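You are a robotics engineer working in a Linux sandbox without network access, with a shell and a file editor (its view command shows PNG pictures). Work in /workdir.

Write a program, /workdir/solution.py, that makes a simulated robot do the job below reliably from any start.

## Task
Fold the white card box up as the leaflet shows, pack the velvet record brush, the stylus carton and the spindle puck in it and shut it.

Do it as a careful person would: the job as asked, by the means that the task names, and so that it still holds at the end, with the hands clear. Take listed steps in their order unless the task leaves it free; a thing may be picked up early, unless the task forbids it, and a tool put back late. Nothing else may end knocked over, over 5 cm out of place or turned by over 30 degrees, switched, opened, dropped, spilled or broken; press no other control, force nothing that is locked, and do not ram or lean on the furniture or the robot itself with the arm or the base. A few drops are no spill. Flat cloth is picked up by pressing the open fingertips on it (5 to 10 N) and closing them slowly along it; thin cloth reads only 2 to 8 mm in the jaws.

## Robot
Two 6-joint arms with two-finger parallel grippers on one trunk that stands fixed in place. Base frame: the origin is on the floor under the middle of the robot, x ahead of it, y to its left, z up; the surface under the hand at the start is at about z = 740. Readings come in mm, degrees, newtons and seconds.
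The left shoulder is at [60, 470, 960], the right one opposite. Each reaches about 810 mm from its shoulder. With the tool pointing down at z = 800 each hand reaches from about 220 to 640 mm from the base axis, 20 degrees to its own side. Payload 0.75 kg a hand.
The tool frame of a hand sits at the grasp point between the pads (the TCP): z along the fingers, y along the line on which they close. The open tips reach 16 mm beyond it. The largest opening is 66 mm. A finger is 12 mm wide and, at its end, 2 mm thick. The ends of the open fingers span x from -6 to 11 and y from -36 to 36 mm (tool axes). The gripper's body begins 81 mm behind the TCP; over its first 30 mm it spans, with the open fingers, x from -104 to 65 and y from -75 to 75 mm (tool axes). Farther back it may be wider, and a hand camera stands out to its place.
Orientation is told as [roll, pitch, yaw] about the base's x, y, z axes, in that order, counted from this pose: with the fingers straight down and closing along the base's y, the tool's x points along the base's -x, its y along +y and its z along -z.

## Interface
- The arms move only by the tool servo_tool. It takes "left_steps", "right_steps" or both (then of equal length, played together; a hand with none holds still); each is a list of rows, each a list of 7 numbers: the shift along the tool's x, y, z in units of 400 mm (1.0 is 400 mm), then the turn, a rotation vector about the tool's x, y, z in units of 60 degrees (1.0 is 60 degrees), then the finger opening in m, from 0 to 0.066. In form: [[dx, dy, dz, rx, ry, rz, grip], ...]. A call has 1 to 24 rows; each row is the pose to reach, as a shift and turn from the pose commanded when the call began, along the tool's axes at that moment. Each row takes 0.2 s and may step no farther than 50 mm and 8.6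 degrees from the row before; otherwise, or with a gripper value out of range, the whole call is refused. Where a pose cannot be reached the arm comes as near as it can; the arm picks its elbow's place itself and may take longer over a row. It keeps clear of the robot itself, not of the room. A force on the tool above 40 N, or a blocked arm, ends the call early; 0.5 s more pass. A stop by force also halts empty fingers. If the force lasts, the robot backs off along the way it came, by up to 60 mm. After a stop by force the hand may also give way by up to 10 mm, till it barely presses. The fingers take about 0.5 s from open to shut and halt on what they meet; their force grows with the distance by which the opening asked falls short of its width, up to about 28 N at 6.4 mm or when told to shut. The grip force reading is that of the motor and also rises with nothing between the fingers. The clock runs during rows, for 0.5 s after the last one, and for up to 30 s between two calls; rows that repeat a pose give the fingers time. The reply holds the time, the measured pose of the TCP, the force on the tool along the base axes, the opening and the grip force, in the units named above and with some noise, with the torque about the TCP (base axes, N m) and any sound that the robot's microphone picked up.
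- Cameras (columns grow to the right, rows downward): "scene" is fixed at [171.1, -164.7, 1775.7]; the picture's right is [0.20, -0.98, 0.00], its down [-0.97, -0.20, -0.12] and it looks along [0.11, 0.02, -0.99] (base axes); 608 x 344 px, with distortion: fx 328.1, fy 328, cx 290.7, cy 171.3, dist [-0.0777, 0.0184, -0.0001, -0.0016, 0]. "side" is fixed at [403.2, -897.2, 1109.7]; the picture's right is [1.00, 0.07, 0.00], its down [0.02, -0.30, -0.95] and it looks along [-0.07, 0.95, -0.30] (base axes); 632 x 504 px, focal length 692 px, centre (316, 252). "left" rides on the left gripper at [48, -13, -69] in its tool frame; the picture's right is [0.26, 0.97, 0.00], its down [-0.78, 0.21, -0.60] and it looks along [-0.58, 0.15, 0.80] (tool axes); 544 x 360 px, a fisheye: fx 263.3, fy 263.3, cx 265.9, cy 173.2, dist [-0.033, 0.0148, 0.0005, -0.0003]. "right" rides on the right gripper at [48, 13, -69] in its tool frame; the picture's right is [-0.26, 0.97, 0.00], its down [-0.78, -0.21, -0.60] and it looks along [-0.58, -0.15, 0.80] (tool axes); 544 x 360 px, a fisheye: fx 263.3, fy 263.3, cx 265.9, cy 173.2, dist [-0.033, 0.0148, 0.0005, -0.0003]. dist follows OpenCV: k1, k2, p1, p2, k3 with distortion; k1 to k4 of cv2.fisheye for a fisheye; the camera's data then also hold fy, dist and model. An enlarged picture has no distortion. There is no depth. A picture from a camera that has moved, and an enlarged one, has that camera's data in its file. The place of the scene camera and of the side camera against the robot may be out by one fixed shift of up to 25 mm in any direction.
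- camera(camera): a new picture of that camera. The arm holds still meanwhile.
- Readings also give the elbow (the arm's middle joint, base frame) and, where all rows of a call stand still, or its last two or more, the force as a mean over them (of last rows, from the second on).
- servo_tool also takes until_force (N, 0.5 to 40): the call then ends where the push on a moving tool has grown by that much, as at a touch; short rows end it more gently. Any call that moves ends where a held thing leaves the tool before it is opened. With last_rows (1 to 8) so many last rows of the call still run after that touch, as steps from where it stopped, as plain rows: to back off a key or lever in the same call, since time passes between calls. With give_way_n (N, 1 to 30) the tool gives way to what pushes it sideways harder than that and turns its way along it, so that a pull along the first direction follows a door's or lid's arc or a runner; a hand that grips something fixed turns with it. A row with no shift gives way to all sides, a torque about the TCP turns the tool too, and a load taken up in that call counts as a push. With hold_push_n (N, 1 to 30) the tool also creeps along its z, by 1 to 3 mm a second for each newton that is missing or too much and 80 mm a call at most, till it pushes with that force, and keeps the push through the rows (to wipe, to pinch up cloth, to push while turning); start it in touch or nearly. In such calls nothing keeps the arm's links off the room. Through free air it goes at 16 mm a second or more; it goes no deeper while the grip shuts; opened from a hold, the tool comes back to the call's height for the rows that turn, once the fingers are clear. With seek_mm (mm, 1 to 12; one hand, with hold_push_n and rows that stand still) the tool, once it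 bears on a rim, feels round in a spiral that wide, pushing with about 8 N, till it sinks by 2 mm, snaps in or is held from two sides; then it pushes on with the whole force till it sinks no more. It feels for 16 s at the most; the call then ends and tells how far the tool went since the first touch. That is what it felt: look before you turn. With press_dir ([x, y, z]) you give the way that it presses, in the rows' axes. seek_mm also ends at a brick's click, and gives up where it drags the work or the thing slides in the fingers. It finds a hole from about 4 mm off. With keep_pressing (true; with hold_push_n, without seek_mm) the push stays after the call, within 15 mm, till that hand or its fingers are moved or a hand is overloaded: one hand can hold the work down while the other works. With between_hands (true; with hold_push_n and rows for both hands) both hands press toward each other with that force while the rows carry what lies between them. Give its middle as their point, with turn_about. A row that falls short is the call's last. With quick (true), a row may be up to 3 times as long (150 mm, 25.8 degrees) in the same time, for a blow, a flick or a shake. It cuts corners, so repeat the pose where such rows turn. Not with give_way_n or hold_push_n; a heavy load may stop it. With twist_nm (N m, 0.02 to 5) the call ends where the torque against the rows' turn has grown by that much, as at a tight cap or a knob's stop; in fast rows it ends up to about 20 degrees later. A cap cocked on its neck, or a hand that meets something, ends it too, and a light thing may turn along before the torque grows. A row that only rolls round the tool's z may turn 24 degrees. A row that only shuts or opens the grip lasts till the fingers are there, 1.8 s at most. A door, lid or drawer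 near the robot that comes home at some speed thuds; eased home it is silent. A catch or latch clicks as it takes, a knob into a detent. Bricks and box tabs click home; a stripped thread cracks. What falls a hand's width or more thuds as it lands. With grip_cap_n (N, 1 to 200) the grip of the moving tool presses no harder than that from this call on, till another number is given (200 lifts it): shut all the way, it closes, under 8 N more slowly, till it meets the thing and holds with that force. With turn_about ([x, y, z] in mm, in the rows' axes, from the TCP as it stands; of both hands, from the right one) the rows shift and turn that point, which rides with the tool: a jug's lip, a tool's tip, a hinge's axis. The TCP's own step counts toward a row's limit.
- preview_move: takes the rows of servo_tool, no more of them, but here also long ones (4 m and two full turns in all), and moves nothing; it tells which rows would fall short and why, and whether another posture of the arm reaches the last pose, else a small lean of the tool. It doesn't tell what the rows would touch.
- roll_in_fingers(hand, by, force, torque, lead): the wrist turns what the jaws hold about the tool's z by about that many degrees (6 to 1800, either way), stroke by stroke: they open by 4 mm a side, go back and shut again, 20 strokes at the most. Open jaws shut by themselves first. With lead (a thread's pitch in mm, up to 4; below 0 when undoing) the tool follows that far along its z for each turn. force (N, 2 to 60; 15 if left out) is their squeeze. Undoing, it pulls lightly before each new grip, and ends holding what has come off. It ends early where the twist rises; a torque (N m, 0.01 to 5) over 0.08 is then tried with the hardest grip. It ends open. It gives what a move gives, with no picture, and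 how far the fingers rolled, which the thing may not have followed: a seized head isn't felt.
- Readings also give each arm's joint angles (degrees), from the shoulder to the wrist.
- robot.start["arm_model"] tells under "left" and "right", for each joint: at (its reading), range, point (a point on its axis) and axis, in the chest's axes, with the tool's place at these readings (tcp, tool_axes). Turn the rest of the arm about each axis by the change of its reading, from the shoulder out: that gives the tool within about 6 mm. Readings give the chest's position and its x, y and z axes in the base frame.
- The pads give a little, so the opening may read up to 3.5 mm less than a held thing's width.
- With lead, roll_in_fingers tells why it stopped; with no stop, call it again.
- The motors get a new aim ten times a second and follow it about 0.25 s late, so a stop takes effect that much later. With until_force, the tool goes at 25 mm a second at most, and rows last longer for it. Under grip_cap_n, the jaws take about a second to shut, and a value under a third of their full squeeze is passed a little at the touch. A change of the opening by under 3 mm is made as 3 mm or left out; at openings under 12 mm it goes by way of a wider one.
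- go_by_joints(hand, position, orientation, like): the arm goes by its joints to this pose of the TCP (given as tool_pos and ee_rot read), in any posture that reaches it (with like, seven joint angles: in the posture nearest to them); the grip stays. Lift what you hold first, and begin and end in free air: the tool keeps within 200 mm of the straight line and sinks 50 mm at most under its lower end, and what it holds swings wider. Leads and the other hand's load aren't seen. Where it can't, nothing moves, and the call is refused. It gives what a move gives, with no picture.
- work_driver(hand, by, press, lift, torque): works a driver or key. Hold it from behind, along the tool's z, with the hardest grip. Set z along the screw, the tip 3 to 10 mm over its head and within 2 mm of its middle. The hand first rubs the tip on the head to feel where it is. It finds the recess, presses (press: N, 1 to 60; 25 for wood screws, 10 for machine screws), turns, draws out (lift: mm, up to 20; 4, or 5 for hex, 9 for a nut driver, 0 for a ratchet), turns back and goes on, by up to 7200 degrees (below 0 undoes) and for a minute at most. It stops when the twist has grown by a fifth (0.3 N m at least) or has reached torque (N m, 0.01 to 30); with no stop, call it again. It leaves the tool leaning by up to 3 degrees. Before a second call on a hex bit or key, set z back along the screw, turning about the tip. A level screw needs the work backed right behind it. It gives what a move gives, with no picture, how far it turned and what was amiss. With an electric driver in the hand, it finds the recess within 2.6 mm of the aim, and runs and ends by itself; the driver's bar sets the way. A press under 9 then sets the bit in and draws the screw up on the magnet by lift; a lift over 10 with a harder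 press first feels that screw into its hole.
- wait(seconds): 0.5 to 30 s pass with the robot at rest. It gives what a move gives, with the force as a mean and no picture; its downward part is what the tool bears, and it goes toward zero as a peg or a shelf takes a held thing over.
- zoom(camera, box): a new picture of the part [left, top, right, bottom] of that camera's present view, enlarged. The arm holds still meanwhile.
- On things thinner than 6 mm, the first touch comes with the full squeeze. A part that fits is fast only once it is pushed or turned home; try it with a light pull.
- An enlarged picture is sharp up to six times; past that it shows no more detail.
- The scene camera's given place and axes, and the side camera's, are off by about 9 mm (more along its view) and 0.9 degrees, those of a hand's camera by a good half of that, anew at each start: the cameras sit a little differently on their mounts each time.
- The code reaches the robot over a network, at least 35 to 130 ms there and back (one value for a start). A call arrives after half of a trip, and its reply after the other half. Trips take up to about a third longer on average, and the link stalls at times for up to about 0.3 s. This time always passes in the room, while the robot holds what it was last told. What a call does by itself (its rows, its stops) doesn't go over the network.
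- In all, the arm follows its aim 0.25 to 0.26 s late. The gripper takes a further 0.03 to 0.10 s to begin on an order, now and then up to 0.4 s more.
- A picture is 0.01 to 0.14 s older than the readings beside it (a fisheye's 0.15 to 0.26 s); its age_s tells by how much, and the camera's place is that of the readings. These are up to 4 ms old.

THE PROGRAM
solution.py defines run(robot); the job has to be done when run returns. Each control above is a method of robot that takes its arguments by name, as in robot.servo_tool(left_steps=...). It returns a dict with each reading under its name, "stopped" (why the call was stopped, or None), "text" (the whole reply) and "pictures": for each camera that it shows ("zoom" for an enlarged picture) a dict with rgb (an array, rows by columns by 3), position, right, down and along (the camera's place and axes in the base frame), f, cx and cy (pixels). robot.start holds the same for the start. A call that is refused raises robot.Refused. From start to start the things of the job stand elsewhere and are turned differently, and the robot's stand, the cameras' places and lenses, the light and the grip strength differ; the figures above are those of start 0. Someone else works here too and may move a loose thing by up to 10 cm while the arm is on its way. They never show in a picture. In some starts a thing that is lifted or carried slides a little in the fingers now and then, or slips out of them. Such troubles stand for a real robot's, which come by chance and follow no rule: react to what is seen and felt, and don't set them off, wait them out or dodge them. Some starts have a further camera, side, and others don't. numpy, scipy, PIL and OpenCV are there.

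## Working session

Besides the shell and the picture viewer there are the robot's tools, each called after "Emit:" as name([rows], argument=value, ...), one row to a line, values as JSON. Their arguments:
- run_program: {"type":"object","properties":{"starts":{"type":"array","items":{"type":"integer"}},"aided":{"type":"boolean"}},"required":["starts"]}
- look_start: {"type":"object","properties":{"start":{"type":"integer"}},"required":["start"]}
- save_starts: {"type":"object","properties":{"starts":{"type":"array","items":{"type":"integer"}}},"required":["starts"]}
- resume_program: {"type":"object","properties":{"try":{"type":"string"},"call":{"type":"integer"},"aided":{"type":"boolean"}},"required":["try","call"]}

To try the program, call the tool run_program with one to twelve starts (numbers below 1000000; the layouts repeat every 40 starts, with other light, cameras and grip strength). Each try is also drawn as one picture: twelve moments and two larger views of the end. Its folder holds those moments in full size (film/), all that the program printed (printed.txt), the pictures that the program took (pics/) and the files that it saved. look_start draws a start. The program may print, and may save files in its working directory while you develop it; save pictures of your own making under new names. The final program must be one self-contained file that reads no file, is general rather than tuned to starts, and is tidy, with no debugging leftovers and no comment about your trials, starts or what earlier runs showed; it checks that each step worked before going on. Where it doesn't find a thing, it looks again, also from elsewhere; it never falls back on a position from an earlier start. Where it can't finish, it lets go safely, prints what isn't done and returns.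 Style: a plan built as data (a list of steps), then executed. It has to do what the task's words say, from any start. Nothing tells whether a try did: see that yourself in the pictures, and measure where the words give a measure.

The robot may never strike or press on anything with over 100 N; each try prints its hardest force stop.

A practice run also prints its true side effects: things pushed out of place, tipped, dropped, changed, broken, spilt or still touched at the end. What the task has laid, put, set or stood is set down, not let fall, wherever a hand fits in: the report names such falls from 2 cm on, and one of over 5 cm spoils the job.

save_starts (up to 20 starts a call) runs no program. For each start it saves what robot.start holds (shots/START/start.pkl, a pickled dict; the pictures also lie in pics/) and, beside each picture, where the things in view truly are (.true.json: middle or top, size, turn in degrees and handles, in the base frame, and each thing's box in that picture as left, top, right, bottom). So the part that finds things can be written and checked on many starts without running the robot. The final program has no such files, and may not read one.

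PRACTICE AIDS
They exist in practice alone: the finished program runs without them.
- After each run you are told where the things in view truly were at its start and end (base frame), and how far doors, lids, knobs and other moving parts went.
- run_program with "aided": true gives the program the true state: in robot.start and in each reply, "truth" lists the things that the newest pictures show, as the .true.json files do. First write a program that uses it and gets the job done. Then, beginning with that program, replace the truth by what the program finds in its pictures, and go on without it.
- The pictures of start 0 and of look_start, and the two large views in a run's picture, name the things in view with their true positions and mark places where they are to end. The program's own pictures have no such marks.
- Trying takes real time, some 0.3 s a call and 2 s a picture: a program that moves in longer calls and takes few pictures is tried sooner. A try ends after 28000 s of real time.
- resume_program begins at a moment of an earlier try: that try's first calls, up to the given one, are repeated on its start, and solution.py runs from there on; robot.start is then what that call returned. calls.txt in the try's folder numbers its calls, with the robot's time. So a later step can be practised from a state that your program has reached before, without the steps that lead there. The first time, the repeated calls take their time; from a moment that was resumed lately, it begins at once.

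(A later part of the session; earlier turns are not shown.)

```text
truly, at the end (base frame, mm): white card box middle [397.0, -19.0, 741.0], turned -3.0 degrees; velvet record brush middle [384.0, -1.0, 753.0], turned 177.0 degrees; white card box inside top [397.0, -17.0, 743.0], turned -3.0 degrees; stylus carton middle [365.0, -55.0, 752.0], turned 87.0 degrees; spindle puck middle [426.0, -57.0, 751.0], turned -83.0 degrees; white card box wall top middle [393.0, -97.0, 795.0], turned to 90.0 degrees (shut 90.0, open 0.0); patching spool middle [446.0, -740.0, 767.0], turned -90.0 degrees; white card box left front ear middle [336.0, -94.0, 768.0], turned to 89.6 degrees (shut 90.0, open 0.0); white card box front wall middle [393.0, -101.0, 768.0], turned to 89.5 degrees (shut 90.0, open 0.0); white card box inner wall middle [393.0, -93.0, 768.0], turned to 89.3 degrees (shut 90.0, open 0.0); white card box lid flap middle [393.0, -89.0, 774.0], turned to 88.0 degrees (shut 90.0, open 0.0); white card box left back ear middle [344.0, 63.0, 768.0], turned to 89.5 degrees (shut 90.0, open 0.0); white card box right front ear middle [450.0, -100.0, 768.0], turned to 89.6 degrees (shut 90.0, open 0.0); white card box back wall middle [402.0, 64.0, 768.0], turned to 87.6 degrees (shut 90.0, open 0.0)
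truly, parts that move: white card box left side turns from 90 (shut) to 0 (open) degrees: -0 at the start, -0 to 152.7 on the way, 90 at the end; white card box left front ear turns from 90 (shut) to 0 (open) degrees: -0 at the start, -53.1 to 154.3 on the way, 89.6 at the end; white card box front wall turns from 90 (shut) to 0 (open) degrees: -0 at the start, -0.1 to 90.5 on the way, 89.5 at the end; white card box wall top turns from 90 (shut) to 0 (open) degrees: -0 at the start, -0.3 to 97.2 on the way, 90 at the end; white card box inner wall turns from 90 (shut) to 0 (open) degrees: -0 at the start, -0 to 110 on the way, 89.3 at the end; white card box left back ear turns from 90 (shut) to 0 (open) degrees: 0 at the start, -53.1 to 166.7 on the way, 89.5 at the end; white card box back wall turns from 90 (shut) to 0 (open) degrees: -0 at the start, -1.7 to 90.5 on the way, 87.6 at the end; white card box right side turns from 90 (shut) to 0 (open) degrees: -0 at the start, -0 to 157.3 on the way, 90.1 at the end
The box is folded, packed and shut.

start 616: the program ran to its end; ended at 1773 s after 782 calls; force stops 0; side effects: none; picture: runs/116_start616/film.png
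truly, at the start (base frame, mm): white card box middle [343.0, 198.0, 741.0], turned 35.0 degrees; velvet record brush middle [474.0, -53.0, 750.0], turned -70.0 degrees; white card box inside top [342.0, 200.0, 743.0], turned 35.0 degrees; stylus carton middle [531.0, -200.0, 749.0], turned 46.0 degrees; spindle puck middle [236.0, -46.0, 748.0], turned 121.0 degrees; white card box right side middle [436.0, 263.0, 741.0], turned to -0.0 degrees (shut 90.0, open 0.0); white card box right back ear middle [375.0, 351.0, 741.0], turned to 0.0 degrees (shut 90.0, open 0.0); white card box right front ear middle [497.0, 174.0, 741.0], turned to -0.0 degrees (shut 90.0, open 0.0); white card box back wall middle [281.0, 287.0, 741.0], turned to -0.0 degrees (shut 90.0, open 0.0); white card box front wall middle [404.0, 109.0, 741.0], turned to -0.0 degrees (shut 90.0, open 0.0); white card box wall top middle [421.0, 85.0, 741.0], turned to -0.0 degrees (shut 90.0, open 0.0); box leaflet middle [674.0, 186.0, 873.0], turned -98.0 degrees; white card box inner wall middle [438.0, 61.0, 741.0], turned to -0.0 degrees (shut 90.0, open 0.0); white card box left side middle [250.0, 134.0, 741.0], turned to -0.0 degrees (shut 90.0, open 0.0); white card box right lid wing middle [305.0, 433.0, 741.0], turned to 0.0 degrees (shut 90.0, open 0.0); white card box lid middle [223.0, 372.0, 741.0], turned to -0.0 degrees (shut 90.0, open 0.0)
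truly, at the end (base frame, mm): white card box middle [407.0, 1.0, 741.0], turned -1.0 degrees; velvet record brush middle [388.0, 16.0, 753.0], turned -1.0 degrees; white card box inside top [407.0, 3.0, 743.0], turned -1.0 degrees; stylus carton middle [376.0, -36.0, 752.0], turned 89.0 degrees; spindle puck middle [435.0, -33.0, 751.0], turned 20.0 degrees; patching spool middle [346.0, -690.0, 767.0], turned -90.0 degrees; notions tin middle [476.0, -670.0, 757.0], turned -90.0 degrees; white card box wall top middle [405.0, -78.0, 795.0], turned to 90.1 degrees (shut 90.0, open 0.0); white card box left back ear middle [351.0, 81.0, 768.0], turned to 89.5 degrees (shut 90.0, open 0.0); white card box left front ear middle [348.0, -76.0, 768.0], turned to 89.6 degrees (shut 90.0, open 0.0); white card box back wall middle [409.0, 84.0, 768.0], turned to 87.7 degrees (shut 90.0, open 0.0); white card box front wall middle [405.0, -81.0, 768.0], turned to 89.5 degrees (shut 90.0, open 0.0); white card box inner wall middle [405.0, -74.0, 768.0], turned to 89.1 degrees (shut 90.0, open 0.0); white card box lid flap middle [405.0, -69.0, 771.0], turned to 87.0 degrees (shut 90.0, open 0.0); white card box right front ear middle [462.0, -79.0, 768.0], turned to 89.6 degrees (shut 90.0, open 0.0); white card box right back ear middle [466.0, 78.0, 768.0], turned to 89.5 degrees (shut 90.0, open 0.0)
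truly, parts that move: white card box right side turns from 90 (shut) to 0 (open) degrees: -0 at the start, -0 to 152.9 on the way, 90.1 at the end; white card box right back ear turns from 90 (shut) to 0 (open) degrees: 0 at the start, -52.2 to 168.1 on the way, 89.5 at the end; white card box right front ear turns from 90 (shut) to 0 (open) degrees: -0 at the start, -52.3 to 159 on the way, 89.6 at the end; white card box back wall turns from 90 (shut) to 0 (open) degrees: -0 at the start, -0.1 to 90.5 on the way, 87.7 at the end; white card box front wall turns from 90 (shut) to 0 (open) degrees: -0 at the start, -0.1 to 90.5 on the way, 89.5 at the end; white card box wall top turns from 90 (shut) to 0 (open) degrees: -0 at the start, -0.1 to 97.3 on the way, 90.1 at the end; white card box inner wall turns from 90 (shut) to 0 (open) degrees: -0 at the start, -0 to 110.2 on the way, 89.1 at the end; white card box left side turns from 90 (shut) to 0 (open) degrees: -0 at the start, -0 to 159.2 on the way, 90.2 at the end
While trying to make room for folding: stopped in row 11 (right hand): the held thing left the tool; the commanded pose is now the measured one
While trying to make room for folding: the fingers have missed the spindle puck
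The box is folded, packed and shut.

start 617: the program ran to its end; ended at 1641 s after 700 calls; force stops 0; side effects: none; picture: runs/116_start617/film.png
truly, at the start (base frame, mm): white card box middle [339.0, 106.0, 741.0], turned -7.0 degrees; velvet record brush middle [490.0, -305.0, 750.0], turned 158.0 degrees; white card box inside top [339.0, 108.0, 743.0], turned -7.0 degrees; stylus carton middle [272.0, -148.0, 749.0], turned -107.0 degrees; spindle puck middle [228.0, -286.0, 748.0], turned 19.0 degrees; white card box front wall middle [327.0, -2.0, 741.0], turned to -0.0 degrees (shut 90.0, open 0.0); white card box wall top middle [323.0, -31.0, 741.0], turned to -0.0 degrees (shut 90.0, open 0.0); white card box right side middle [451.0, 93.0, 741.0], turned to -0.0 degrees (shut 90.0, open 0.0); white card box right front ear middle [439.0, -14.0, 741.0], turned to -0.0 degrees (shut 90.0, open 0.0); white card box inner wall middle [320.0, -61.0, 741.0], turned to -0.0 degrees (shut 90.0, open 0.0); white card box left side middle [226.0, 119.0, 741.0], turned to -0.0 degrees (shut 90.0, open 0.0); white card box left front ear middle [214.0, 12.0, 741.0], turned to -0.0 degrees (shut 90.0, open 0.0); white card box back wall middle [351.0, 213.0, 741.0], turned to -0.0 degrees (shut 90.0, open 0.0); white card box right back ear middle [463.0, 200.0, 741.0], turned to 0.0 degrees (shut 90.0, open 0.0); white card box left back ear middle [239.0, 226.0, 741.0], turned to 0.0 degrees (shut 90.0, open 0.0); white card box lid middle [363.0, 316.0, 741.0], turned to 0.0 degrees (shut 90.0, open 0.0)
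truly, at the end (base frame, mm): white card box middle [409.0, -3.0, 741.0], turned 1.0 degrees; velvet record brush middle [390.0, 13.0, 753.0], turned -179.0 degrees; white card box inside top [409.0, -1.0, 743.0], turned 1.0 degrees; stylus carton middle [381.0, -36.0, 752.0], turned 91.0 degrees; spindle puck middle [441.0, -39.0, 751.0], turned -70.0 degrees; box leaflet middle [648.0, 257.0, 873.0], turned -73.0 degrees; white card box wall top middle [410.0, -82.0, 794.0], turned to 90.9 degrees (shut 90.0, open 0.0); white card box left front ear middle [353.0, -82.0, 768.0], turned to 89.6 degrees (shut 90.0, open 0.0); white card box front wall middle [410.0, -85.0, 768.0], turned to 89.5 degrees (shut 90.0, open 0.0); white card box left back ear middle [350.0, 74.0, 768.0], turned to 89.5 degrees (shut 90.0, open 0.0); white card box back wall middle [407.0, 80.0, 768.0], turned to 87.6 degrees (shut 90.0, open 0.0); white card box inner wall middle [410.0, -78.0, 768.0], turned to 88.4 degrees (shut 90.0, open 0.0); white card box lid flap middle [410.0, -73.0, 772.0], turned to 87.2 degrees (shut 90.0, open 0.0); patching spool middle [296.0, -790.0, 767.0], turned -90.0 degrees; notions tin middle [426.0, -770.0, 757.0], turned -90.0 degrees; white card box right front ear middle [468.0, -80.0, 768.0], turned to 89.6 degrees (shut 90.0, open 0.0)
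truly, parts that move: white card box front wall turns from 90 (shut) to 0 (open) degrees: -0 at the start, -0.1 to 90.5 on the way, 89.5 at the end; white card box wall top turns from 90 (shut) to 0 (open) degrees: -0 at the start, -0.1 to 97.2 on the way, 90.9 at the end; white card box right side turns from 90 (shut) to 0 (open) degrees: -0 at the start, -0 to 157.2 on the way, 90 at the end; white card box right front ear turns from 90 (shut) to 0 (open) degrees: -0 at the start, -68.2 to 160.7 on the way, 89.6 at the end; white card box inner wall turns from 90 (shut) to 0 (open) degrees: -0 at the start, -0 to 110.5 on the way, 88.4 at the end; white card box left side turns from 90 (shut) to 0 (open) degrees: -0 at the start, -0 to 155.4 on the way, 90 at the end; white card box left front ear turns from 90 (shut) to 0 (open) degrees: -0 at the start, -63.2 to 158.6 on the way, 89.6 at the end; white card box back wall turns from 90 (shut) to 0 (open) degrees: -0 at the start, -0.2 to 90.5 on the way, 87.6 at the end
While trying to fold the right side: the box has been moved
The box is folded, packed and shut.

start 618: the program ran to its end; ended at 1597 s after 713 calls; force stops 0; side effects: none; picture: runs/116_start618/film.png
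truly, at the start (base frame, mm): white card box middle [325.0, 135.0, 741.0], turned 30.0 degrees; velvet record brush middle [458.0, -178.0, 750.0], turned -114.0 degrees; white card box inside top [324.0, 137.0, 743.0], turned 30.0 degrees; stylus carton middle [475.0, -79.0, 749.0], turned -38.0 degrees; spindle puck middle [260.0, -153.0, 748.0], turned -174.0 degrees; white card box left front ear middle [280.0, -14.0, 741.0], turned to -0.0 degrees (shut 90.0, open 0.0); white card box inner wall middle [408.0, -10.0, 741.0], turned to -0.0 degrees (shut 90.0, open 0.0); white card box wall top middle [393.0, 15.0, 741.0], turned to -0.0 degrees (shut 90.0, open 0.0); white card box back wall middle [271.0, 229.0, 741.0], turned to -0.0 degrees (shut 90.0, open 0.0); white card box right side middle [423.0, 191.0, 741.0], turned to -0.0 degrees (shut 90.0, open 0.0); white card box front wall middle [378.0, 41.0, 741.0], turned to -0.0 degrees (shut 90.0, open 0.0); white card box left side middle [226.0, 79.0, 741.0], turned to -0.0 degrees (shut 90.0, open 0.0); white card box right back ear middle [369.0, 285.0, 741.0], turned to 0.0 degrees (shut 90.0, open 0.0); white card box left back ear middle [173.0, 172.0, 741.0], turned to 0.0 degrees (shut 90.0, open 0.0); white card box right front ear middle [476.0, 98.0, 741.0], turned to -0.0 degrees (shut 90.0, open 0.0); white card box lid middle [220.0, 318.0, 741.0], turned to -0.0 degrees (shut 90.0, open 0.0)
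truly, at the end (base frame, mm): white card box middle [403.0, -5.0, 741.0], turned -2.0 degrees; velvet record brush middle [384.0, 12.0, 753.0], turned -2.0 degrees; white card box inside top [403.0, -3.0, 743.0], turned -2.0 degrees; stylus carton middle [370.0, -40.0, 752.0], turned 88.0 degrees; spindle puck middle [430.0, -40.0, 751.0], turned 98.0 degrees; white card box wall top middle [400.0, -83.0, 795.0], turned to 90.3 degrees (shut 90.0, open 0.0); white card box left front ear middle [343.0, -81.0, 768.0], turned to 89.6 degrees (shut 90.0, open 0.0); white card box front wall middle [400.0, -86.0, 768.0], turned to 89.5 degrees (shut 90.0, open 0.0); white card box left back ear middle [349.0, 76.0, 768.0], turned to 89.5 degrees (shut 90.0, open 0.0); white card box inner wall middle [401.0, -79.0, 768.0], turned to 89.0 degrees (shut 90.0, open 0.0); white card box back wall middle [406.0, 78.0, 768.0], turned to 87.6 degrees (shut 90.0, open 0.0); white card box lid flap middle [401.0, -75.0, 772.0], turned to 87.3 degrees (shut 90.0, open 0.0); patching spool middle [296.0, -790.0, 767.0], turned -90.0 degrees; box leaflet middle [651.0, 180.0, 873.0], turned -90.0 degrees; notions tin middle [426.0, -770.0, 757.0], turned -90.0 degrees; white card box right front ear middle [457.0, -85.0, 768.0], turned to 89.6 degrees (shut 90.0, open 0.0)
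truly, parts that move: white card box left front ear turns from 90 (shut) to 0 (open) degrees: -0 at the start, -45.4 to 161.3 on the way, 89.6 at the end; white card box inner wall turns from 90 (shut) to 0 (open) degrees: -0 at the start, -0 to 110 on the way, 89 at the end; white card box wall top turns from 90 (shut) to 0 (open) degrees: -0 at the start, -0.1 to 98.1 on the way, 90.3 at the end; white card box back wall turns from 90 (shut) to 0 (open) degrees: -0 at the start, -0.1 to 90.5 on the way, 87.6 at the end; white card box right side turns from 90 (shut) to 0 (open) degrees: -0 at the start, -0 to 157.1 on the way, 90.2 at the end; white card box front wall turns from 90 (shut) to 0 (open) degrees: -0 at the start, -0.1 to 90.6 on the way, 89.5 at the end; white card box left side turns from 90 (shut) to 0 (open) degrees: -0 at the start, -0 to 151 on the way, 90.2 at the end; white card box right back ear turns from 90 (shut) to 0 (open) degrees: 0 at the start, -66.8 to 167.8 on the way, 89.5 at the end
While trying to pack the stylus carton: the fingers have missed the stylus carton
The box is folded, packed and shut.

start 619: the program ran to its end; ended at 1575 s after 690 calls; force stops 0; side effects: none; picture: runs/116_start619/film.png
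truly, at the start (base frame, mm): white card box middle [303.0, 38.0, 741.0], turned -5.0 degrees; velvet record brush middle [336.0, -278.0, 750.0], turned 55.0 degrees; white card box inside top [303.0, 39.0, 743.0], turned -5.0 degrees; stylus carton middle [619.0, -213.0, 749.0], turned -76.0 degrees; spindle puck middle [436.0, -215.0, 748.0], turned -76.0 degrees; white card box right side middle [416.0, 28.0, 741.0], turned to -0.0 degrees (shut 90.0, open 0.0); white card box back wall middle [312.0, 146.0, 741.0], turned to -0.0 degrees (shut 90.0, open 0.0); white card box right back ear middle [425.0, 136.0, 741.0], turned to 0.0 degrees (shut 90.0, open 0.0); white card box front wall middle [294.0, -70.0, 741.0], turned to -0.0 degrees (shut 90.0, open 0.0); white card box left side middle [190.0, 47.0, 741.0], turned to -0.0 degrees (shut 90.0, open 0.0); white card box right front ear middle [407.0, -79.0, 741.0], turned to -0.0 degrees (shut 90.0, open 0.0); white card box wall top middle [292.0, -100.0, 741.0], turned to -0.0 degrees (shut 90.0, open 0.0); white card box left back ear middle [199.0, 154.0, 741.0], turned to 0.0 degrees (shut 90.0, open 0.0); white card box lid middle [321.0, 248.0, 741.0], turned to 0.0 degrees (shut 90.0, open 0.0); white card box inner wall middle [289.0, -129.0, 741.0], turned to -0.0 degrees (shut 90.0, open 0.0); white card box left front ear middle [182.0, -60.0, 741.0], turned to -0.0 degrees (shut 90.0, open 0.0)
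truly, at the end (base frame, mm): white card box middle [392.0, 13.0, 741.0], turned 0.0 degrees; velvet record brush middle [374.0, 27.0, 753.0], turned 0.0 degrees; white card box inside top [392.0, 15.0, 743.0], turned 0.0 degrees; stylus carton middle [361.0, -20.0, 752.0], turned -90.0 degrees; spindle puck middle [421.0, -23.0, 751.0], turned -169.0 degrees; white card box wall top middle [392.0, -66.0, 795.0], turned to 90.4 degrees (shut 90.0, open 0.0); white card box left back ear middle [334.0, 91.0, 768.0], turned to 89.5 degrees (shut 90.0, open 0.0); white card box back wall middle [392.0, 96.0, 768.0], turned to 87.6 degrees (shut 90.0, open 0.0); white card box left front ear middle [335.0, -66.0, 768.0], turned to 89.6 degrees (shut 90.0, open 0.0); white card box front wall middle [392.0, -69.0, 768.0], turned to 89.5 degrees (shut 90.0, open 0.0); white card box inner wall middle [392.0, -62.0, 768.0], turned to 88.9 degrees (shut 90.0, open 0.0); white card box lid flap middle [392.0, -57.0, 772.0], turned to 87.1 degrees (shut 90.0, open 0.0); white card box right back ear middle [449.0, 91.0, 768.0], turned to 89.5 degrees (shut 90.0, open 0.0); white card box right front ear middle [449.0, -65.0, 768.0], turned to 89.6 degrees (shut 90.0, open 0.0)
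truly, parts that move: white card box right side turns from 90 (shut) to 0 (open) degrees: -0 at the start, -0 to 151.6 on the way, 90 at the end; white card box back wall turns from 90 (shut) to 0 (open) degrees: -0 at the start, -0.1 to 90.5 on the way, 87.6 at the end; white card box right back ear turns from 90 (shut) to 0 (open) degrees: 0 at the start, -47.2 to 167.9 on the way, 89.5 at the end; white card box front wall turns from 90 (shut) to 0 (open) degrees: -0 at the start, -0.1 to 90.5 on the way, 89.5 at the end; white card box left side turns from 90 (shut) to 0 (open) degrees: -0 at the start, -0 to 161.5 on the way, 90 at the end; white card box right front ear turns from 90 (shut) to 0 (open) degrees: -0 at the start, -47.2 to 158.1 on the way, 89.6 at the end; white card box wall top turns from 90 (shut) to 0 (open) degrees: -0 at the start, -0.2 to 97.7 on the way, 90.4 at the end; white card box left back ear turns from 90 (shut) to 0 (open) degrees: 0 at the start, -78.9 to 167.2 on the way, 89.5 at the end
The box is folded, packed and shut.
```

```bash
cd /workdir && cat src/*.py | cmp - solution.py && echo same && wc -l solution.py && ls runs | tail -12 && ls runs/116_start612 && grep -n -i -E "truth|open\(|pickle|imwrite|\.save|start [0-9]|run [0-9]|TODO|debug" solution.py | head -20
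```

```text
same
2506 solution.py
115_start566
115_start569
116_start610
116_start611
116_start612
116_start613
116_start614
116_start615
116_start616
116_start617
116_start618
116_start619
calls.txt
film
film.png
pics
printed.txt
solution.py
2356:                self.prise_open(job)
2373:    def prise_open(self, job):
```

View /workdir/runs/116_start612/film.png

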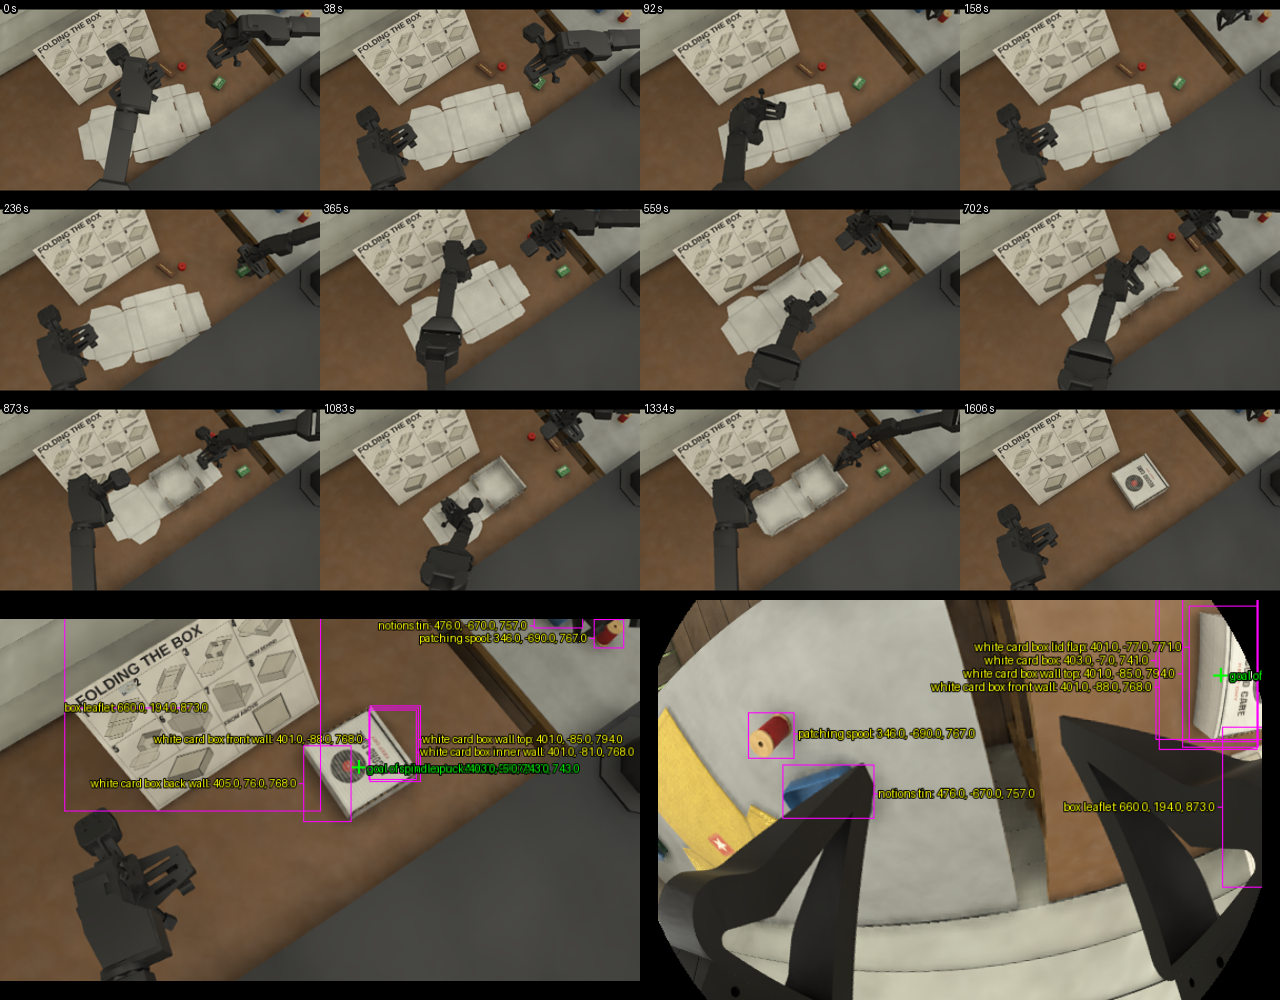

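```bash
cd /workdir && cat runs/116_start612/printed.txt | tail -40; echo ------; cat runs/116_start616/printed.txt | tail -40
```

```text
While trying to pack the spindle puck: the fingers have missed the spindle puck
The box is folded, packed and shut.
------
While trying to make room for folding: stopped in row 11 (right hand): the held thing left the tool; the commanded pose is now the measured one
While trying to make room for folding: the fingers have missed the spindle puck
The box is folded, packed and shut.
```

Emit:
run_program(starts=[620,621,622,623,624,625,626,627,628,629])

```text
start 620: the program ran to its end; ended at 1605 s after 679 calls; force stops 0; side effects: none; picture: runs/117_start620/film.png
truly, at the start (base frame, mm): white card box middle [445.0, 145.0, 741.0], turned -2.0 degrees; velvet record brush middle [306.0, -191.0, 750.0], turned -33.0 degrees; white card box inside top [445.0, 147.0, 743.0], turned -2.0 degrees; stylus carton middle [636.0, -192.0, 749.0], turned 128.0 degrees; spindle puck middle [470.0, -167.0, 748.0], turned 143.0 degrees; white card box left side middle [332.0, 150.0, 741.0], turned to -0.0 degrees (shut 90.0, open 0.0); white card box left front ear middle [327.0, 43.0, 741.0], turned to -0.0 degrees (shut 90.0, open 0.0); white card box inner wall middle [438.0, -22.0, 741.0], turned to -0.0 degrees (shut 90.0, open 0.0); white card box left back ear middle [336.0, 258.0, 741.0], turned to 0.0 degrees (shut 90.0, open 0.0); white card box front wall middle [440.0, 37.0, 741.0], turned to -0.0 degrees (shut 90.0, open 0.0); white card box wall top middle [439.0, 7.0, 741.0], turned to -0.0 degrees (shut 90.0, open 0.0); white card box back wall middle [449.0, 254.0, 741.0], turned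 to -0.0 degrees (shut 90.0, open 0.0); white card box right side middle [558.0, 141.0, 741.0], turned to -0.0 degrees (shut 90.0, open 0.0); white card box left lid wing middle [351.0, 364.0, 741.0], turned to 0.0 degrees (shut 90.0, open 0.0); white card box right front ear middle [553.0, 33.0, 741.0], turned to -0.0 degrees (shut 90.0, open 0.0); white card box lid middle [453.0, 357.0, 741.0], turned to 0.0 degrees (shut 90.0, open 0.0)
truly, at the end (base frame, mm): white card box middle [404.0, -6.0, 741.0], turned -1.0 degrees; velvet record brush middle [388.0, 9.0, 753.0], turned -2.0 degrees; white card box inside top [404.0, -4.0, 743.0], turned -1.0 degrees; stylus carton middle [370.0, -40.0, 752.0], turned 88.0 degrees; spindle puck middle [431.0, -44.0, 751.0], turned 53.0 degrees; white card box wall top middle [403.0, -85.0, 794.0], turned to 91.4 degrees (shut 90.0, open 0.0); white card box left front ear middle [345.0, -83.0, 768.0], turned to 89.6 degrees (shut 90.0, open 0.0); white card box front wall middle [403.0, -88.0, 768.0], turned to 89.5 degrees (shut 90.0, open 0.0); white card box left back ear middle [348.0, 73.0, 768.0], turned to 89.5 degrees (shut 90.0, open 0.0); white card box back wall middle [405.0, 77.0, 768.0], turned to 87.6 degrees (shut 90.0, open 0.0); patching spool middle [396.0, -790.0, 767.0], turned -90.0 degrees; white card box inner wall middle [403.0, -81.0, 768.0], turned to 87.8 degrees (shut 90.0, open 0.0); white card box lid flap middle [403.0, -76.0, 772.0], turned to 87.3 degrees (shut 90.0, open 0.0); white card box right front ear middle [460.0, -85.0, 768.0], turned to 89.6 degrees (shut 90.0, open 0.0); white card box right back ear middle [463.0, 71.0, 768.0], turned to 89.5 degrees (shut 90.0, open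 0.0)
truly, parts that move: white card box left side turns from 90 (shut) to 0 (open) degrees: -0 at the start, -0 to 152.4 on the way, 90.1 at the end; white card box left front ear turns from 90 (shut) to 0 (open) degrees: -0 at the start, -50.7 to 161.2 on the way, 89.6 at the end; white card box inner wall turns from 90 (shut) to 0 (open) degrees: -0 at the start, -0 to 109.6 on the way, 87.8 at the end; white card box left back ear turns from 90 (shut) to 0 (open) degrees: 0 at the start, -50.6 to 167.6 on the way, 89.5 at the end; white card box front wall turns from 90 (shut) to 0 (open) degrees: -0 at the start, -0.1 to 90.6 on the way, 89.5 at the end; white card box wall top turns from 90 (shut) to 0 (open) degrees: -0 at the start, -0.1 to 98 on the way, 91.4 at the end; white card box back wall turns from 90 (shut) to 0 (open) degrees: -0 at the start, -0.4 to 90.5 on the way, 87.6 at the end; white card box right side turns from 90 (shut) to 0 (open) degrees: -0 at the start, -0 to 154.5 on the way, 90.1 at the end
The box is folded, packed and shut.

start 621: the program ran to its end; ended at 1922 s after 820 calls; force stops 0; side effects: none; picture: runs/117_start621/film.png
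truly, at the start (base frame, mm): white card box middle [337.0, 65.0, 741.0], turned 24.0 degrees; velvet record brush middle [522.0, -245.0, 750.0], turned -4.0 degrees; white card box inside top [336.0, 67.0, 743.0], turned 24.0 degrees; stylus carton middle [467.0, -175.0, 749.0], turned -88.0 degrees; spindle puck middle [375.0, -179.0, 748.0], turned -115.0 degrees; white card box inner wall middle [404.0, -88.0, 741.0], turned to -0.0 degrees (shut 90.0, open 0.0); white card box back wall middle [293.0, 164.0, 741.0], turned to -0.0 degrees (shut 90.0, open 0.0); white card box right side middle [441.0, 111.0, 741.0], turned to -0.0 degrees (shut 90.0, open 0.0); white card box right back ear middle [397.0, 209.0, 741.0], turned to 0.0 degrees (shut 90.0, open 0.0); white card box wall top middle [392.0, -61.0, 741.0], turned to -0.0 degrees (shut 90.0, open 0.0); white card box front wall middle [380.0, -34.0, 741.0], turned to -0.0 degrees (shut 90.0, open 0.0); white card box left side middle [233.0, 20.0, 741.0], turned to -0.0 degrees (shut 90.0, open 0.0); white card box left front ear middle [277.0, -79.0, 741.0], turned to -0.0 degrees (shut 90.0, open 0.0); white card box left back ear middle [190.0, 118.0, 741.0], turned to 0.0 degrees (shut 90.0, open 0.0); white card box right front ear middle [484.0, 12.0, 741.0], turned to -0.0 degrees (shut 90.0, open 0.0); white card box lid middle [252.0, 258.0, 741.0], turned to -0.0 degrees (shut 90.0, open 0.0)
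truly, at the end (base frame, mm): white card box middle [406.0, -10.0, 741.0], turned -1.0 degrees; velvet record brush middle [391.0, 7.0, 753.0], turned -1.0 degrees; white card box inside top [406.0, -9.0, 743.0], turned -1.0 degrees; stylus carton middle [374.0, -43.0, 752.0], turned -91.0 degrees; spindle puck middle [434.0, -45.0, 751.0], turned 153.0 degrees; white card box wall top middle [404.0, -89.0, 795.0], turned to 89.7 degrees (shut 90.0, open 0.0); white card box left front ear middle [347.0, -88.0, 768.0], turned to 89.6 degrees (shut 90.0, open 0.0); white card box front wall middle [404.0, -92.0, 768.0], turned to 89.5 degrees (shut 90.0, open 0.0); white card box inner wall middle [404.0, -85.0, 768.0], turned to 89.5 degrees (shut 90.0, open 0.0); white card box lid flap middle [404.0, -81.0, 774.0], turned to 87.8 degrees (shut 90.0, open 0.0); white card box left back ear middle [350.0, 69.0, 768.0], turned to 89.5 degrees (shut 90.0, open 0.0); white card box back wall middle [407.0, 72.0, 768.0], turned to 87.6 degrees (shut 90.0, open 0.0); white card box right front ear middle [461.0, -90.0, 768.0], turned to 89.6 degrees (shut 90.0, open 0.0); white card box right back ear middle [464.0, 67.0, 768.0], turned to 89.5 degrees (shut 90.0, open 0.0)
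truly, parts that move: white card box inner wall turns from 90 (shut) to 0 (open) degrees: -0 at the start, -0 to 110.1 on the way, 89.5 at the end; white card box back wall turns from 90 (shut) to 0 (open) degrees: -0 at the start, -0.1 to 90.8 on the way, 87.6 at the end; white card box right side turns from 90 (shut) to 0 (open) degrees: -0 at the start, -0 to 160 on the way, 90.7 at the end; white card box right back ear turns from 90 (shut) to 0 (open) degrees: 0 at the start, -75.3 to 170.7 on the way, 89.5 at the end; white card box wall top turns from 90 (shut) to 0 (open) degrees: -0 at the start, -0.1 to 97.6 on the way, 89.7 at the end; white card box front wall turns from 90 (shut) to 0 (open) degrees: -0 at the start, -0.1 to 90.5 on the way, 89.5 at the end; white card box left side turns from 90 (shut) to 0 (open) degrees: -0 at the start, -0 to 152.6 on the way, 90.1 at the end; white card box left front ear turns from 90 (shut) to 0 (open) degrees: -0 at the start, -51.3 to 159.9 on the way, 89.6 at the end
While trying to pack the velvet record brush: stopped in row 11 (right hand): the held thing left the tool; the commanded pose is now the measured one
While trying to pack the spindle puck: the fingers have missed the spindle puck
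The box is folded, packed and shut.

start 622: the program ran to its end; ended at 1601 s after 681 calls; force stops 0; side effects: none; picture: runs/117_start622/film.png
truly, at the start (base frame, mm): white card box middle [405.0, 140.0, 741.0], turned 5.0 degrees; velvet record brush middle [656.0, -147.0, 750.0], turned -104.0 degrees; white card box inside top [405.0, 142.0, 743.0], turned 5.0 degrees; stylus carton middle [504.0, -212.0, 749.0], turned 71.0 degrees; spindle puck middle [545.0, -82.0, 748.0], turned -52.0 degrees; white card box inner wall middle [419.0, -27.0, 741.0], turned to -0.0 degrees (shut 90.0, open 0.0); white card box wall top middle [417.0, 3.0, 741.0], turned to -0.0 degrees (shut 90.0, open 0.0); white card box front wall middle [414.0, 32.0, 741.0], turned to -0.0 degrees (shut 90.0, open 0.0); white card box left front ear middle [302.0, 24.0, 741.0], turned to -0.0 degrees (shut 90.0, open 0.0); white card box left side middle [293.0, 131.0, 741.0], turned to -0.0 degrees (shut 90.0, open 0.0); white card box left back ear middle [284.0, 238.0, 741.0], turned to 0.0 degrees (shut 90.0, open 0.0); white card box right front ear middle [527.0, 42.0, 741.0], turned to -0.0 degrees (shut 90.0, open 0.0); white card box back wall middle [396.0, 248.0, 741.0], turned to -0.0 degrees (shut 90.0, open 0.0); white card box left lid wing middle [286.0, 346.0, 741.0], turned to 0.0 degrees (shut 90.0, open 0.0); white card box right side middle [518.0, 150.0, 741.0], turned to -0.0 degrees (shut 90.0, open 0.0); white card box lid middle [388.0, 351.0, 741.0], turned to 0.0 degrees (shut 90.0, open 0.0)
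truly, at the end (base frame, mm): white card box middle [410.0, 3.0, 741.0], turned 2.0 degrees; velvet record brush middle [411.0, 22.0, 753.0], turned -178.0 degrees; white card box inside top [410.0, 4.0, 743.0], turned 2.0 degrees; stylus carton middle [386.0, -36.0, 752.0], turned 91.0 degrees; spindle puck middle [438.0, -34.0, 751.0], turned -143.0 degrees; patching spool middle [396.0, -690.0, 767.0], turned -90.0 degrees; notions tin middle [526.0, -670.0, 757.0], turned -90.0 degrees; white card box wall top middle [413.0, -76.0, 795.0], turned to 89.6 degrees (shut 90.0, open 0.0); white card box left front ear middle [356.0, -78.0, 768.0], turned to 89.6 degrees (shut 90.0, open 0.0); white card box front wall middle [413.0, -79.0, 768.0], turned to 89.5 degrees (shut 90.0, open 0.0); white card box left back ear middle [351.0, 79.0, 768.0], turned to 89.5 degrees (shut 90.0, open 0.0); white card box back wall middle [408.0, 85.0, 768.0], turned to 87.6 degrees (shut 90.0, open 0.0); white card box inner wall middle [413.0, -72.0, 768.0], turned to 89.6 degrees (shut 90.0, open 0.0); white card box lid flap middle [413.0, -68.0, 772.0], turned to 87.3 degrees (shut 90.0, open 0.0); white card box right front ear middle [470.0, -74.0, 768.0], turned to 89.6 degrees (shut 90.0, open 0.0); white card box right back ear middle [465.0, 83.0, 768.0], turned to 89.5 degrees (shut 90.0, open 0.0)
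truly, parts that move: white card box inner wall turns from 90 (shut) to 0 (open) degrees: -0 at the start, -0 to 109.4 on the way, 89.6 at the end; white card box wall top turns from 90 (shut) to 0 (open) degrees: -0 at the start, -0.1 to 97.3 on the way, 89.6 at the end; white card box front wall turns from 90 (shut) to 0 (open) degrees: -0 at the start, -0.1 to 90.5 on the way, 89.5 at the end; white card box left front ear turns from 90 (shut) to 0 (open) degrees: -0 at the start, -45.5 to 157.9 on the way, 89.6 at the end; white card box left side turns from 90 (shut) to 0 (open) degrees: -0 at the start, -0 to 151 on the way, 90.1 at the end; white card box left back ear turns from 90 (shut) to 0 (open) degrees: 0 at the start, -45.4 to 167.4 on the way, 89.5 at the end; white card box right front ear turns from 90 (shut) to 0 (open) degrees: -0 at the start, -68.6 to 158.9 on the way, 89.6 at the end; white card box back wall turns from 90 (shut) to 0 (open) degrees: -0 at the start, -0.1 to 90.5 on the way, 87.6 at the end
While trying to make room for folding: the fingers have missed the spindle puck
The box is folded, packed and shut.

start 623: the program ran to its end; ended at 1647 s after 709 calls; force stops 0; side effects: none; picture: runs/117_start623/film.png
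truly, at the start (base frame, mm): white card box middle [393.0, 94.0, 741.0], turned -6.0 degrees; velvet record brush middle [630.0, -126.0, 750.0], turned -67.0 degrees; white card box inside top [393.0, 96.0, 743.0], turned -6.0 degrees; stylus carton middle [501.0, -194.0, 749.0], turned -162.0 degrees; spindle puck middle [359.0, -316.0, 748.0], turned -12.0 degrees; white card box left side middle [281.0, 106.0, 741.0], turned to -0.0 degrees (shut 90.0, open 0.0); white card box left front ear middle [270.0, -1.0, 741.0], turned to -0.0 degrees (shut 90.0, open 0.0); white card box front wall middle [382.0, -14.0, 741.0], turned to -0.0 degrees (shut 90.0, open 0.0); white card box left back ear middle [292.0, 213.0, 741.0], turned to 0.0 degrees (shut 90.0, open 0.0); white card box back wall middle [404.0, 202.0, 741.0], turned to -0.0 degrees (shut 90.0, open 0.0); white card box wall top middle [379.0, -43.0, 741.0], turned to -0.0 degrees (shut 90.0, open 0.0); white card box right side middle [506.0, 83.0, 741.0], turned to -0.0 degrees (shut 90.0, open 0.0); white card box inner wall middle [376.0, -73.0, 741.0], turned to -0.0 degrees (shut 90.0, open 0.0); white card box right front ear middle [495.0, -24.0, 741.0], turned to -0.0 degrees (shut 90.0, open 0.0); white card box right back ear middle [517.0, 190.0, 741.0], turned to 0.0 degrees (shut 90.0, open 0.0); white card box left lid wing middle [313.0, 318.0, 741.0], turned to 0.0 degrees (shut 90.0, open 0.0)
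truly, at the end (base frame, mm): white card box middle [406.0, 5.0, 741.0], turned 1.0 degrees; velvet record brush middle [386.0, 21.0, 753.0], turned 2.0 degrees; white card box inside top [406.0, 7.0, 743.0], turned 1.0 degrees; stylus carton middle [376.0, -33.0, 752.0], turned -88.0 degrees; spindle puck middle [436.0, -32.0, 751.0], turned -101.0 degrees; white card box wall top middle [407.0, -74.0, 795.0], turned to 89.9 degrees (shut 90.0, open 0.0); white card box left front ear middle [350.0, -74.0, 768.0], turned to 89.6 degrees (shut 90.0, open 0.0); white card box left back ear middle [347.0, 82.0, 768.0], turned to 89.5 degrees (shut 90.0, open 0.0); white card box front wall middle [407.0, -77.0, 768.0], turned to 89.5 degrees (shut 90.0, open 0.0); white card box back wall middle [404.0, 88.0, 768.0], turned to 87.6 degrees (shut 90.0, open 0.0); white card box inner wall middle [407.0, -70.0, 768.0], turned to 89.3 degrees (shut 90.0, open 0.0); white card box lid flap middle [407.0, -65.0, 772.0], turned to 87.3 degrees (shut 90.0, open 0.0); white card box right front ear middle [464.0, -73.0, 768.0], turned to 89.6 degrees (shut 90.0, open 0.0); white card box right back ear middle [461.0, 84.0, 768.0], turned to 89.5 degrees (shut 90.0, open 0.0)
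truly, parts that move: white card box left side turns from 90 (shut) to 0 (open) degrees: -0 at the start, -0 to 155.4 on the way, 90.2 at the end; white card box left front ear turns from 90 (shut) to 0 (open) degrees: -0 at the start, -63.3 to 157.1 on the way, 89.6 at the end; white card box front wall turns from 90 (shut) to 0 (open) degrees: -0 at the start, -0.1 to 90.5 on the way, 89.5 at the end; white card box left back ear turns from 90 (shut) to 0 (open) degrees: 0 at the start, -63.2 to 167.7 on the way, 89.5 at the end; white card box back wall turns from 90 (shut) to 0 (open) degrees: -0 at the start, -0.1 to 90.5 on the way, 87.6 at the end; white card box wall top turns from 90 (shut) to 0 (open) degrees: -0 at the start, -0.1 to 97.3 on the way, 89.9 at the end; white card box right side turns from 90 (shut) to 0 (open) degrees: -0 at the start, -0 to 155.7 on the way, 90.2 at the end; white card box inner wall turns from 90 (shut) to 0 (open) degrees: -0 at the start, -0 to 110 on the way, 89.3 at the end
A stroke on the right side broke off: stopped in row 2 (left hand): the held thing left the tool; the commanded pose is now the measured one
The box is folded, packed and shut.

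start 624: the program ran to its end; ended at 1752 s after 734 calls; force stops 0; side effects: none; picture: runs/117_start624/film.png
truly, at the start (base frame, mm): white card box middle [449.0, 145.0, 741.0], turned -17.0 degrees; velvet record brush middle [437.0, -126.0, 750.0], turned 120.0 degrees; white card box inside top [449.0, 147.0, 743.0], turned -17.0 degrees; stylus carton middle [549.0, -225.0, 749.0], turned -174.0 degrees; spindle puck middle [558.0, -147.0, 748.0], turned -44.0 degrees; white card box inner wall middle [400.0, -15.0, 741.0], turned to -0.0 degrees (shut 90.0, open 0.0); white card box left front ear middle [309.0, 75.0, 741.0], turned to -0.0 degrees (shut 90.0, open 0.0); white card box left side middle [341.0, 178.0, 741.0], turned to -0.0 degrees (shut 90.0, open 0.0); white card box front wall middle [417.0, 41.0, 741.0], turned to -0.0 degrees (shut 90.0, open 0.0); white card box wall top middle [409.0, 13.0, 741.0], turned to -0.0 degrees (shut 90.0, open 0.0); white card box right front ear middle [526.0, 9.0, 741.0], turned to -0.0 degrees (shut 90.0, open 0.0); white card box left back ear middle [372.0, 281.0, 741.0], turned to 0.0 degrees (shut 90.0, open 0.0); white card box back wall middle [480.0, 248.0, 741.0], turned to -0.0 degrees (shut 90.0, open 0.0); white card box right side middle [557.0, 112.0, 741.0], turned to -0.0 degrees (shut 90.0, open 0.0); white card box right back ear middle [588.0, 215.0, 741.0], turned to 0.0 degrees (shut 90.0, open 0.0); white card box left lid wing middle [413.0, 380.0, 741.0], turned to 0.0 degrees (shut 90.0, open 0.0)
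truly, at the end (base frame, mm): white card box middle [400.0, -1.0, 741.0], turned -2.0 degrees; velvet record brush middle [390.0, 14.0, 753.0], turned 178.0 degrees; white card box inside top [401.0, 1.0, 743.0], turned -2.0 degrees; stylus carton middle [368.0, -35.0, 752.0], turned 88.0 degrees; spindle puck middle [425.0, -42.0, 751.0], turned -143.0 degrees; patching spool middle [446.0, -740.0, 767.0], turned -90.0 degrees; white card box wall top middle [398.0, -79.0, 795.0], turned to 90.3 degrees (shut 90.0, open 0.0); white card box left back ear middle [346.0, 80.0, 768.0], turned to 89.5 degrees (shut 90.0, open 0.0); white card box left front ear middle [340.0, -77.0, 768.0], turned to 89.6 degrees (shut 90.0, open 0.0); white card box front wall middle [397.0, -82.0, 768.0], turned to 89.5 degrees (shut 90.0, open 0.0); white card box back wall middle [404.0, 82.0, 768.0], turned to 87.6 degrees (shut 90.0, open 0.0); white card box inner wall middle [398.0, -75.0, 768.0], turned to 88.9 degrees (shut 90.0, open 0.0); white card box lid flap middle [398.0, -71.0, 772.0], turned to 87.1 degrees (shut 90.0, open 0.0); white card box right front ear middle [455.0, -81.0, 768.0], turned to 89.6 degrees (shut 90.0, open 0.0); white card box right back ear middle [460.0, 76.0, 768.0], turned to 89.5 degrees (shut 90.0, open 0.0)
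truly, parts that move: white card box inner wall turns from 90 (shut) to 0 (open) degrees: -0 at the start, -0 to 109.4 on the way, 88.9 at the end; white card box left front ear turns from 90 (shut) to 0 (open) degrees: -0 at the start, -67.6 to 160.8 on the way, 89.6 at the end; white card box left side turns from 90 (shut) to 0 (open) degrees: -0 at the start, -0 to 157.6 on the way, 90.1 at the end; white card box front wall turns from 90 (shut) to 0 (open) degrees: -0 at the start, -0.1 to 90.5 on the way, 89.5 at the end; white card box wall top turns from 90 (shut) to 0 (open) degrees: -0 at the start, -0.2 to 97.3 on the way, 90.3 at the end; white card box right front ear turns from 90 (shut) to 0 (open) degrees: -0 at the start, -67.9 to 159.5 on the way, 89.6 at the end; white card box left back ear turns from 90 (shut) to 0 (open) degrees: 0 at the start, -67.7 to 167.9 on the way, 89.5 at the end; white card box back wall turns from 90 (shut) to 0 (open) degrees: -0 at the start, -0.2 to 90.5 on the way, 87.6 at the end
While trying to make room for folding: the fingers have missed the spindle puck
The box is folded, packed and shut.

start 625: the program ran to its end; ended at 1643 s after 712 calls; force stops 0; side effects: none; picture: runs/117_start625/film.png
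truly, at the start (base frame, mm): white card box middle [375.0, 171.0, 741.0], turned 18.0 degrees; velvet record brush middle [256.0, -79.0, 750.0], turned 127.0 degrees; white card box inside top [374.0, 172.0, 743.0], turned 18.0 degrees; stylus carton middle [494.0, -119.0, 749.0], turned 35.0 degrees; spindle puck middle [401.0, -109.0, 748.0], turned 46.0 degrees; white card box front wall middle [409.0, 68.0, 741.0], turned to -0.0 degrees (shut 90.0, open 0.0); white card box right side middle [482.0, 206.0, 741.0], turned to -0.0 degrees (shut 90.0, open 0.0); white card box back wall middle [341.0, 273.0, 741.0], turned to -0.0 degrees (shut 90.0, open 0.0); white card box left side middle [267.0, 135.0, 741.0], turned to -0.0 degrees (shut 90.0, open 0.0); white card box wall top middle [418.0, 39.0, 741.0], turned to -0.0 degrees (shut 90.0, open 0.0); white card box right front ear middle [516.0, 104.0, 741.0], turned to -0.0 degrees (shut 90.0, open 0.0); white card box left front ear middle [301.0, 33.0, 741.0], turned to -0.0 degrees (shut 90.0, open 0.0); white card box inner wall middle [427.0, 11.0, 741.0], turned to -0.0 degrees (shut 90.0, open 0.0); white card box right back ear middle [448.0, 308.0, 741.0], turned to 0.0 degrees (shut 90.0, open 0.0); white card box left back ear middle [234.0, 237.0, 741.0], turned to 0.0 degrees (shut 90.0, open 0.0); white card box lid middle [309.0, 371.0, 741.0], turned to 0.0 degrees (shut 90.0, open 0.0)
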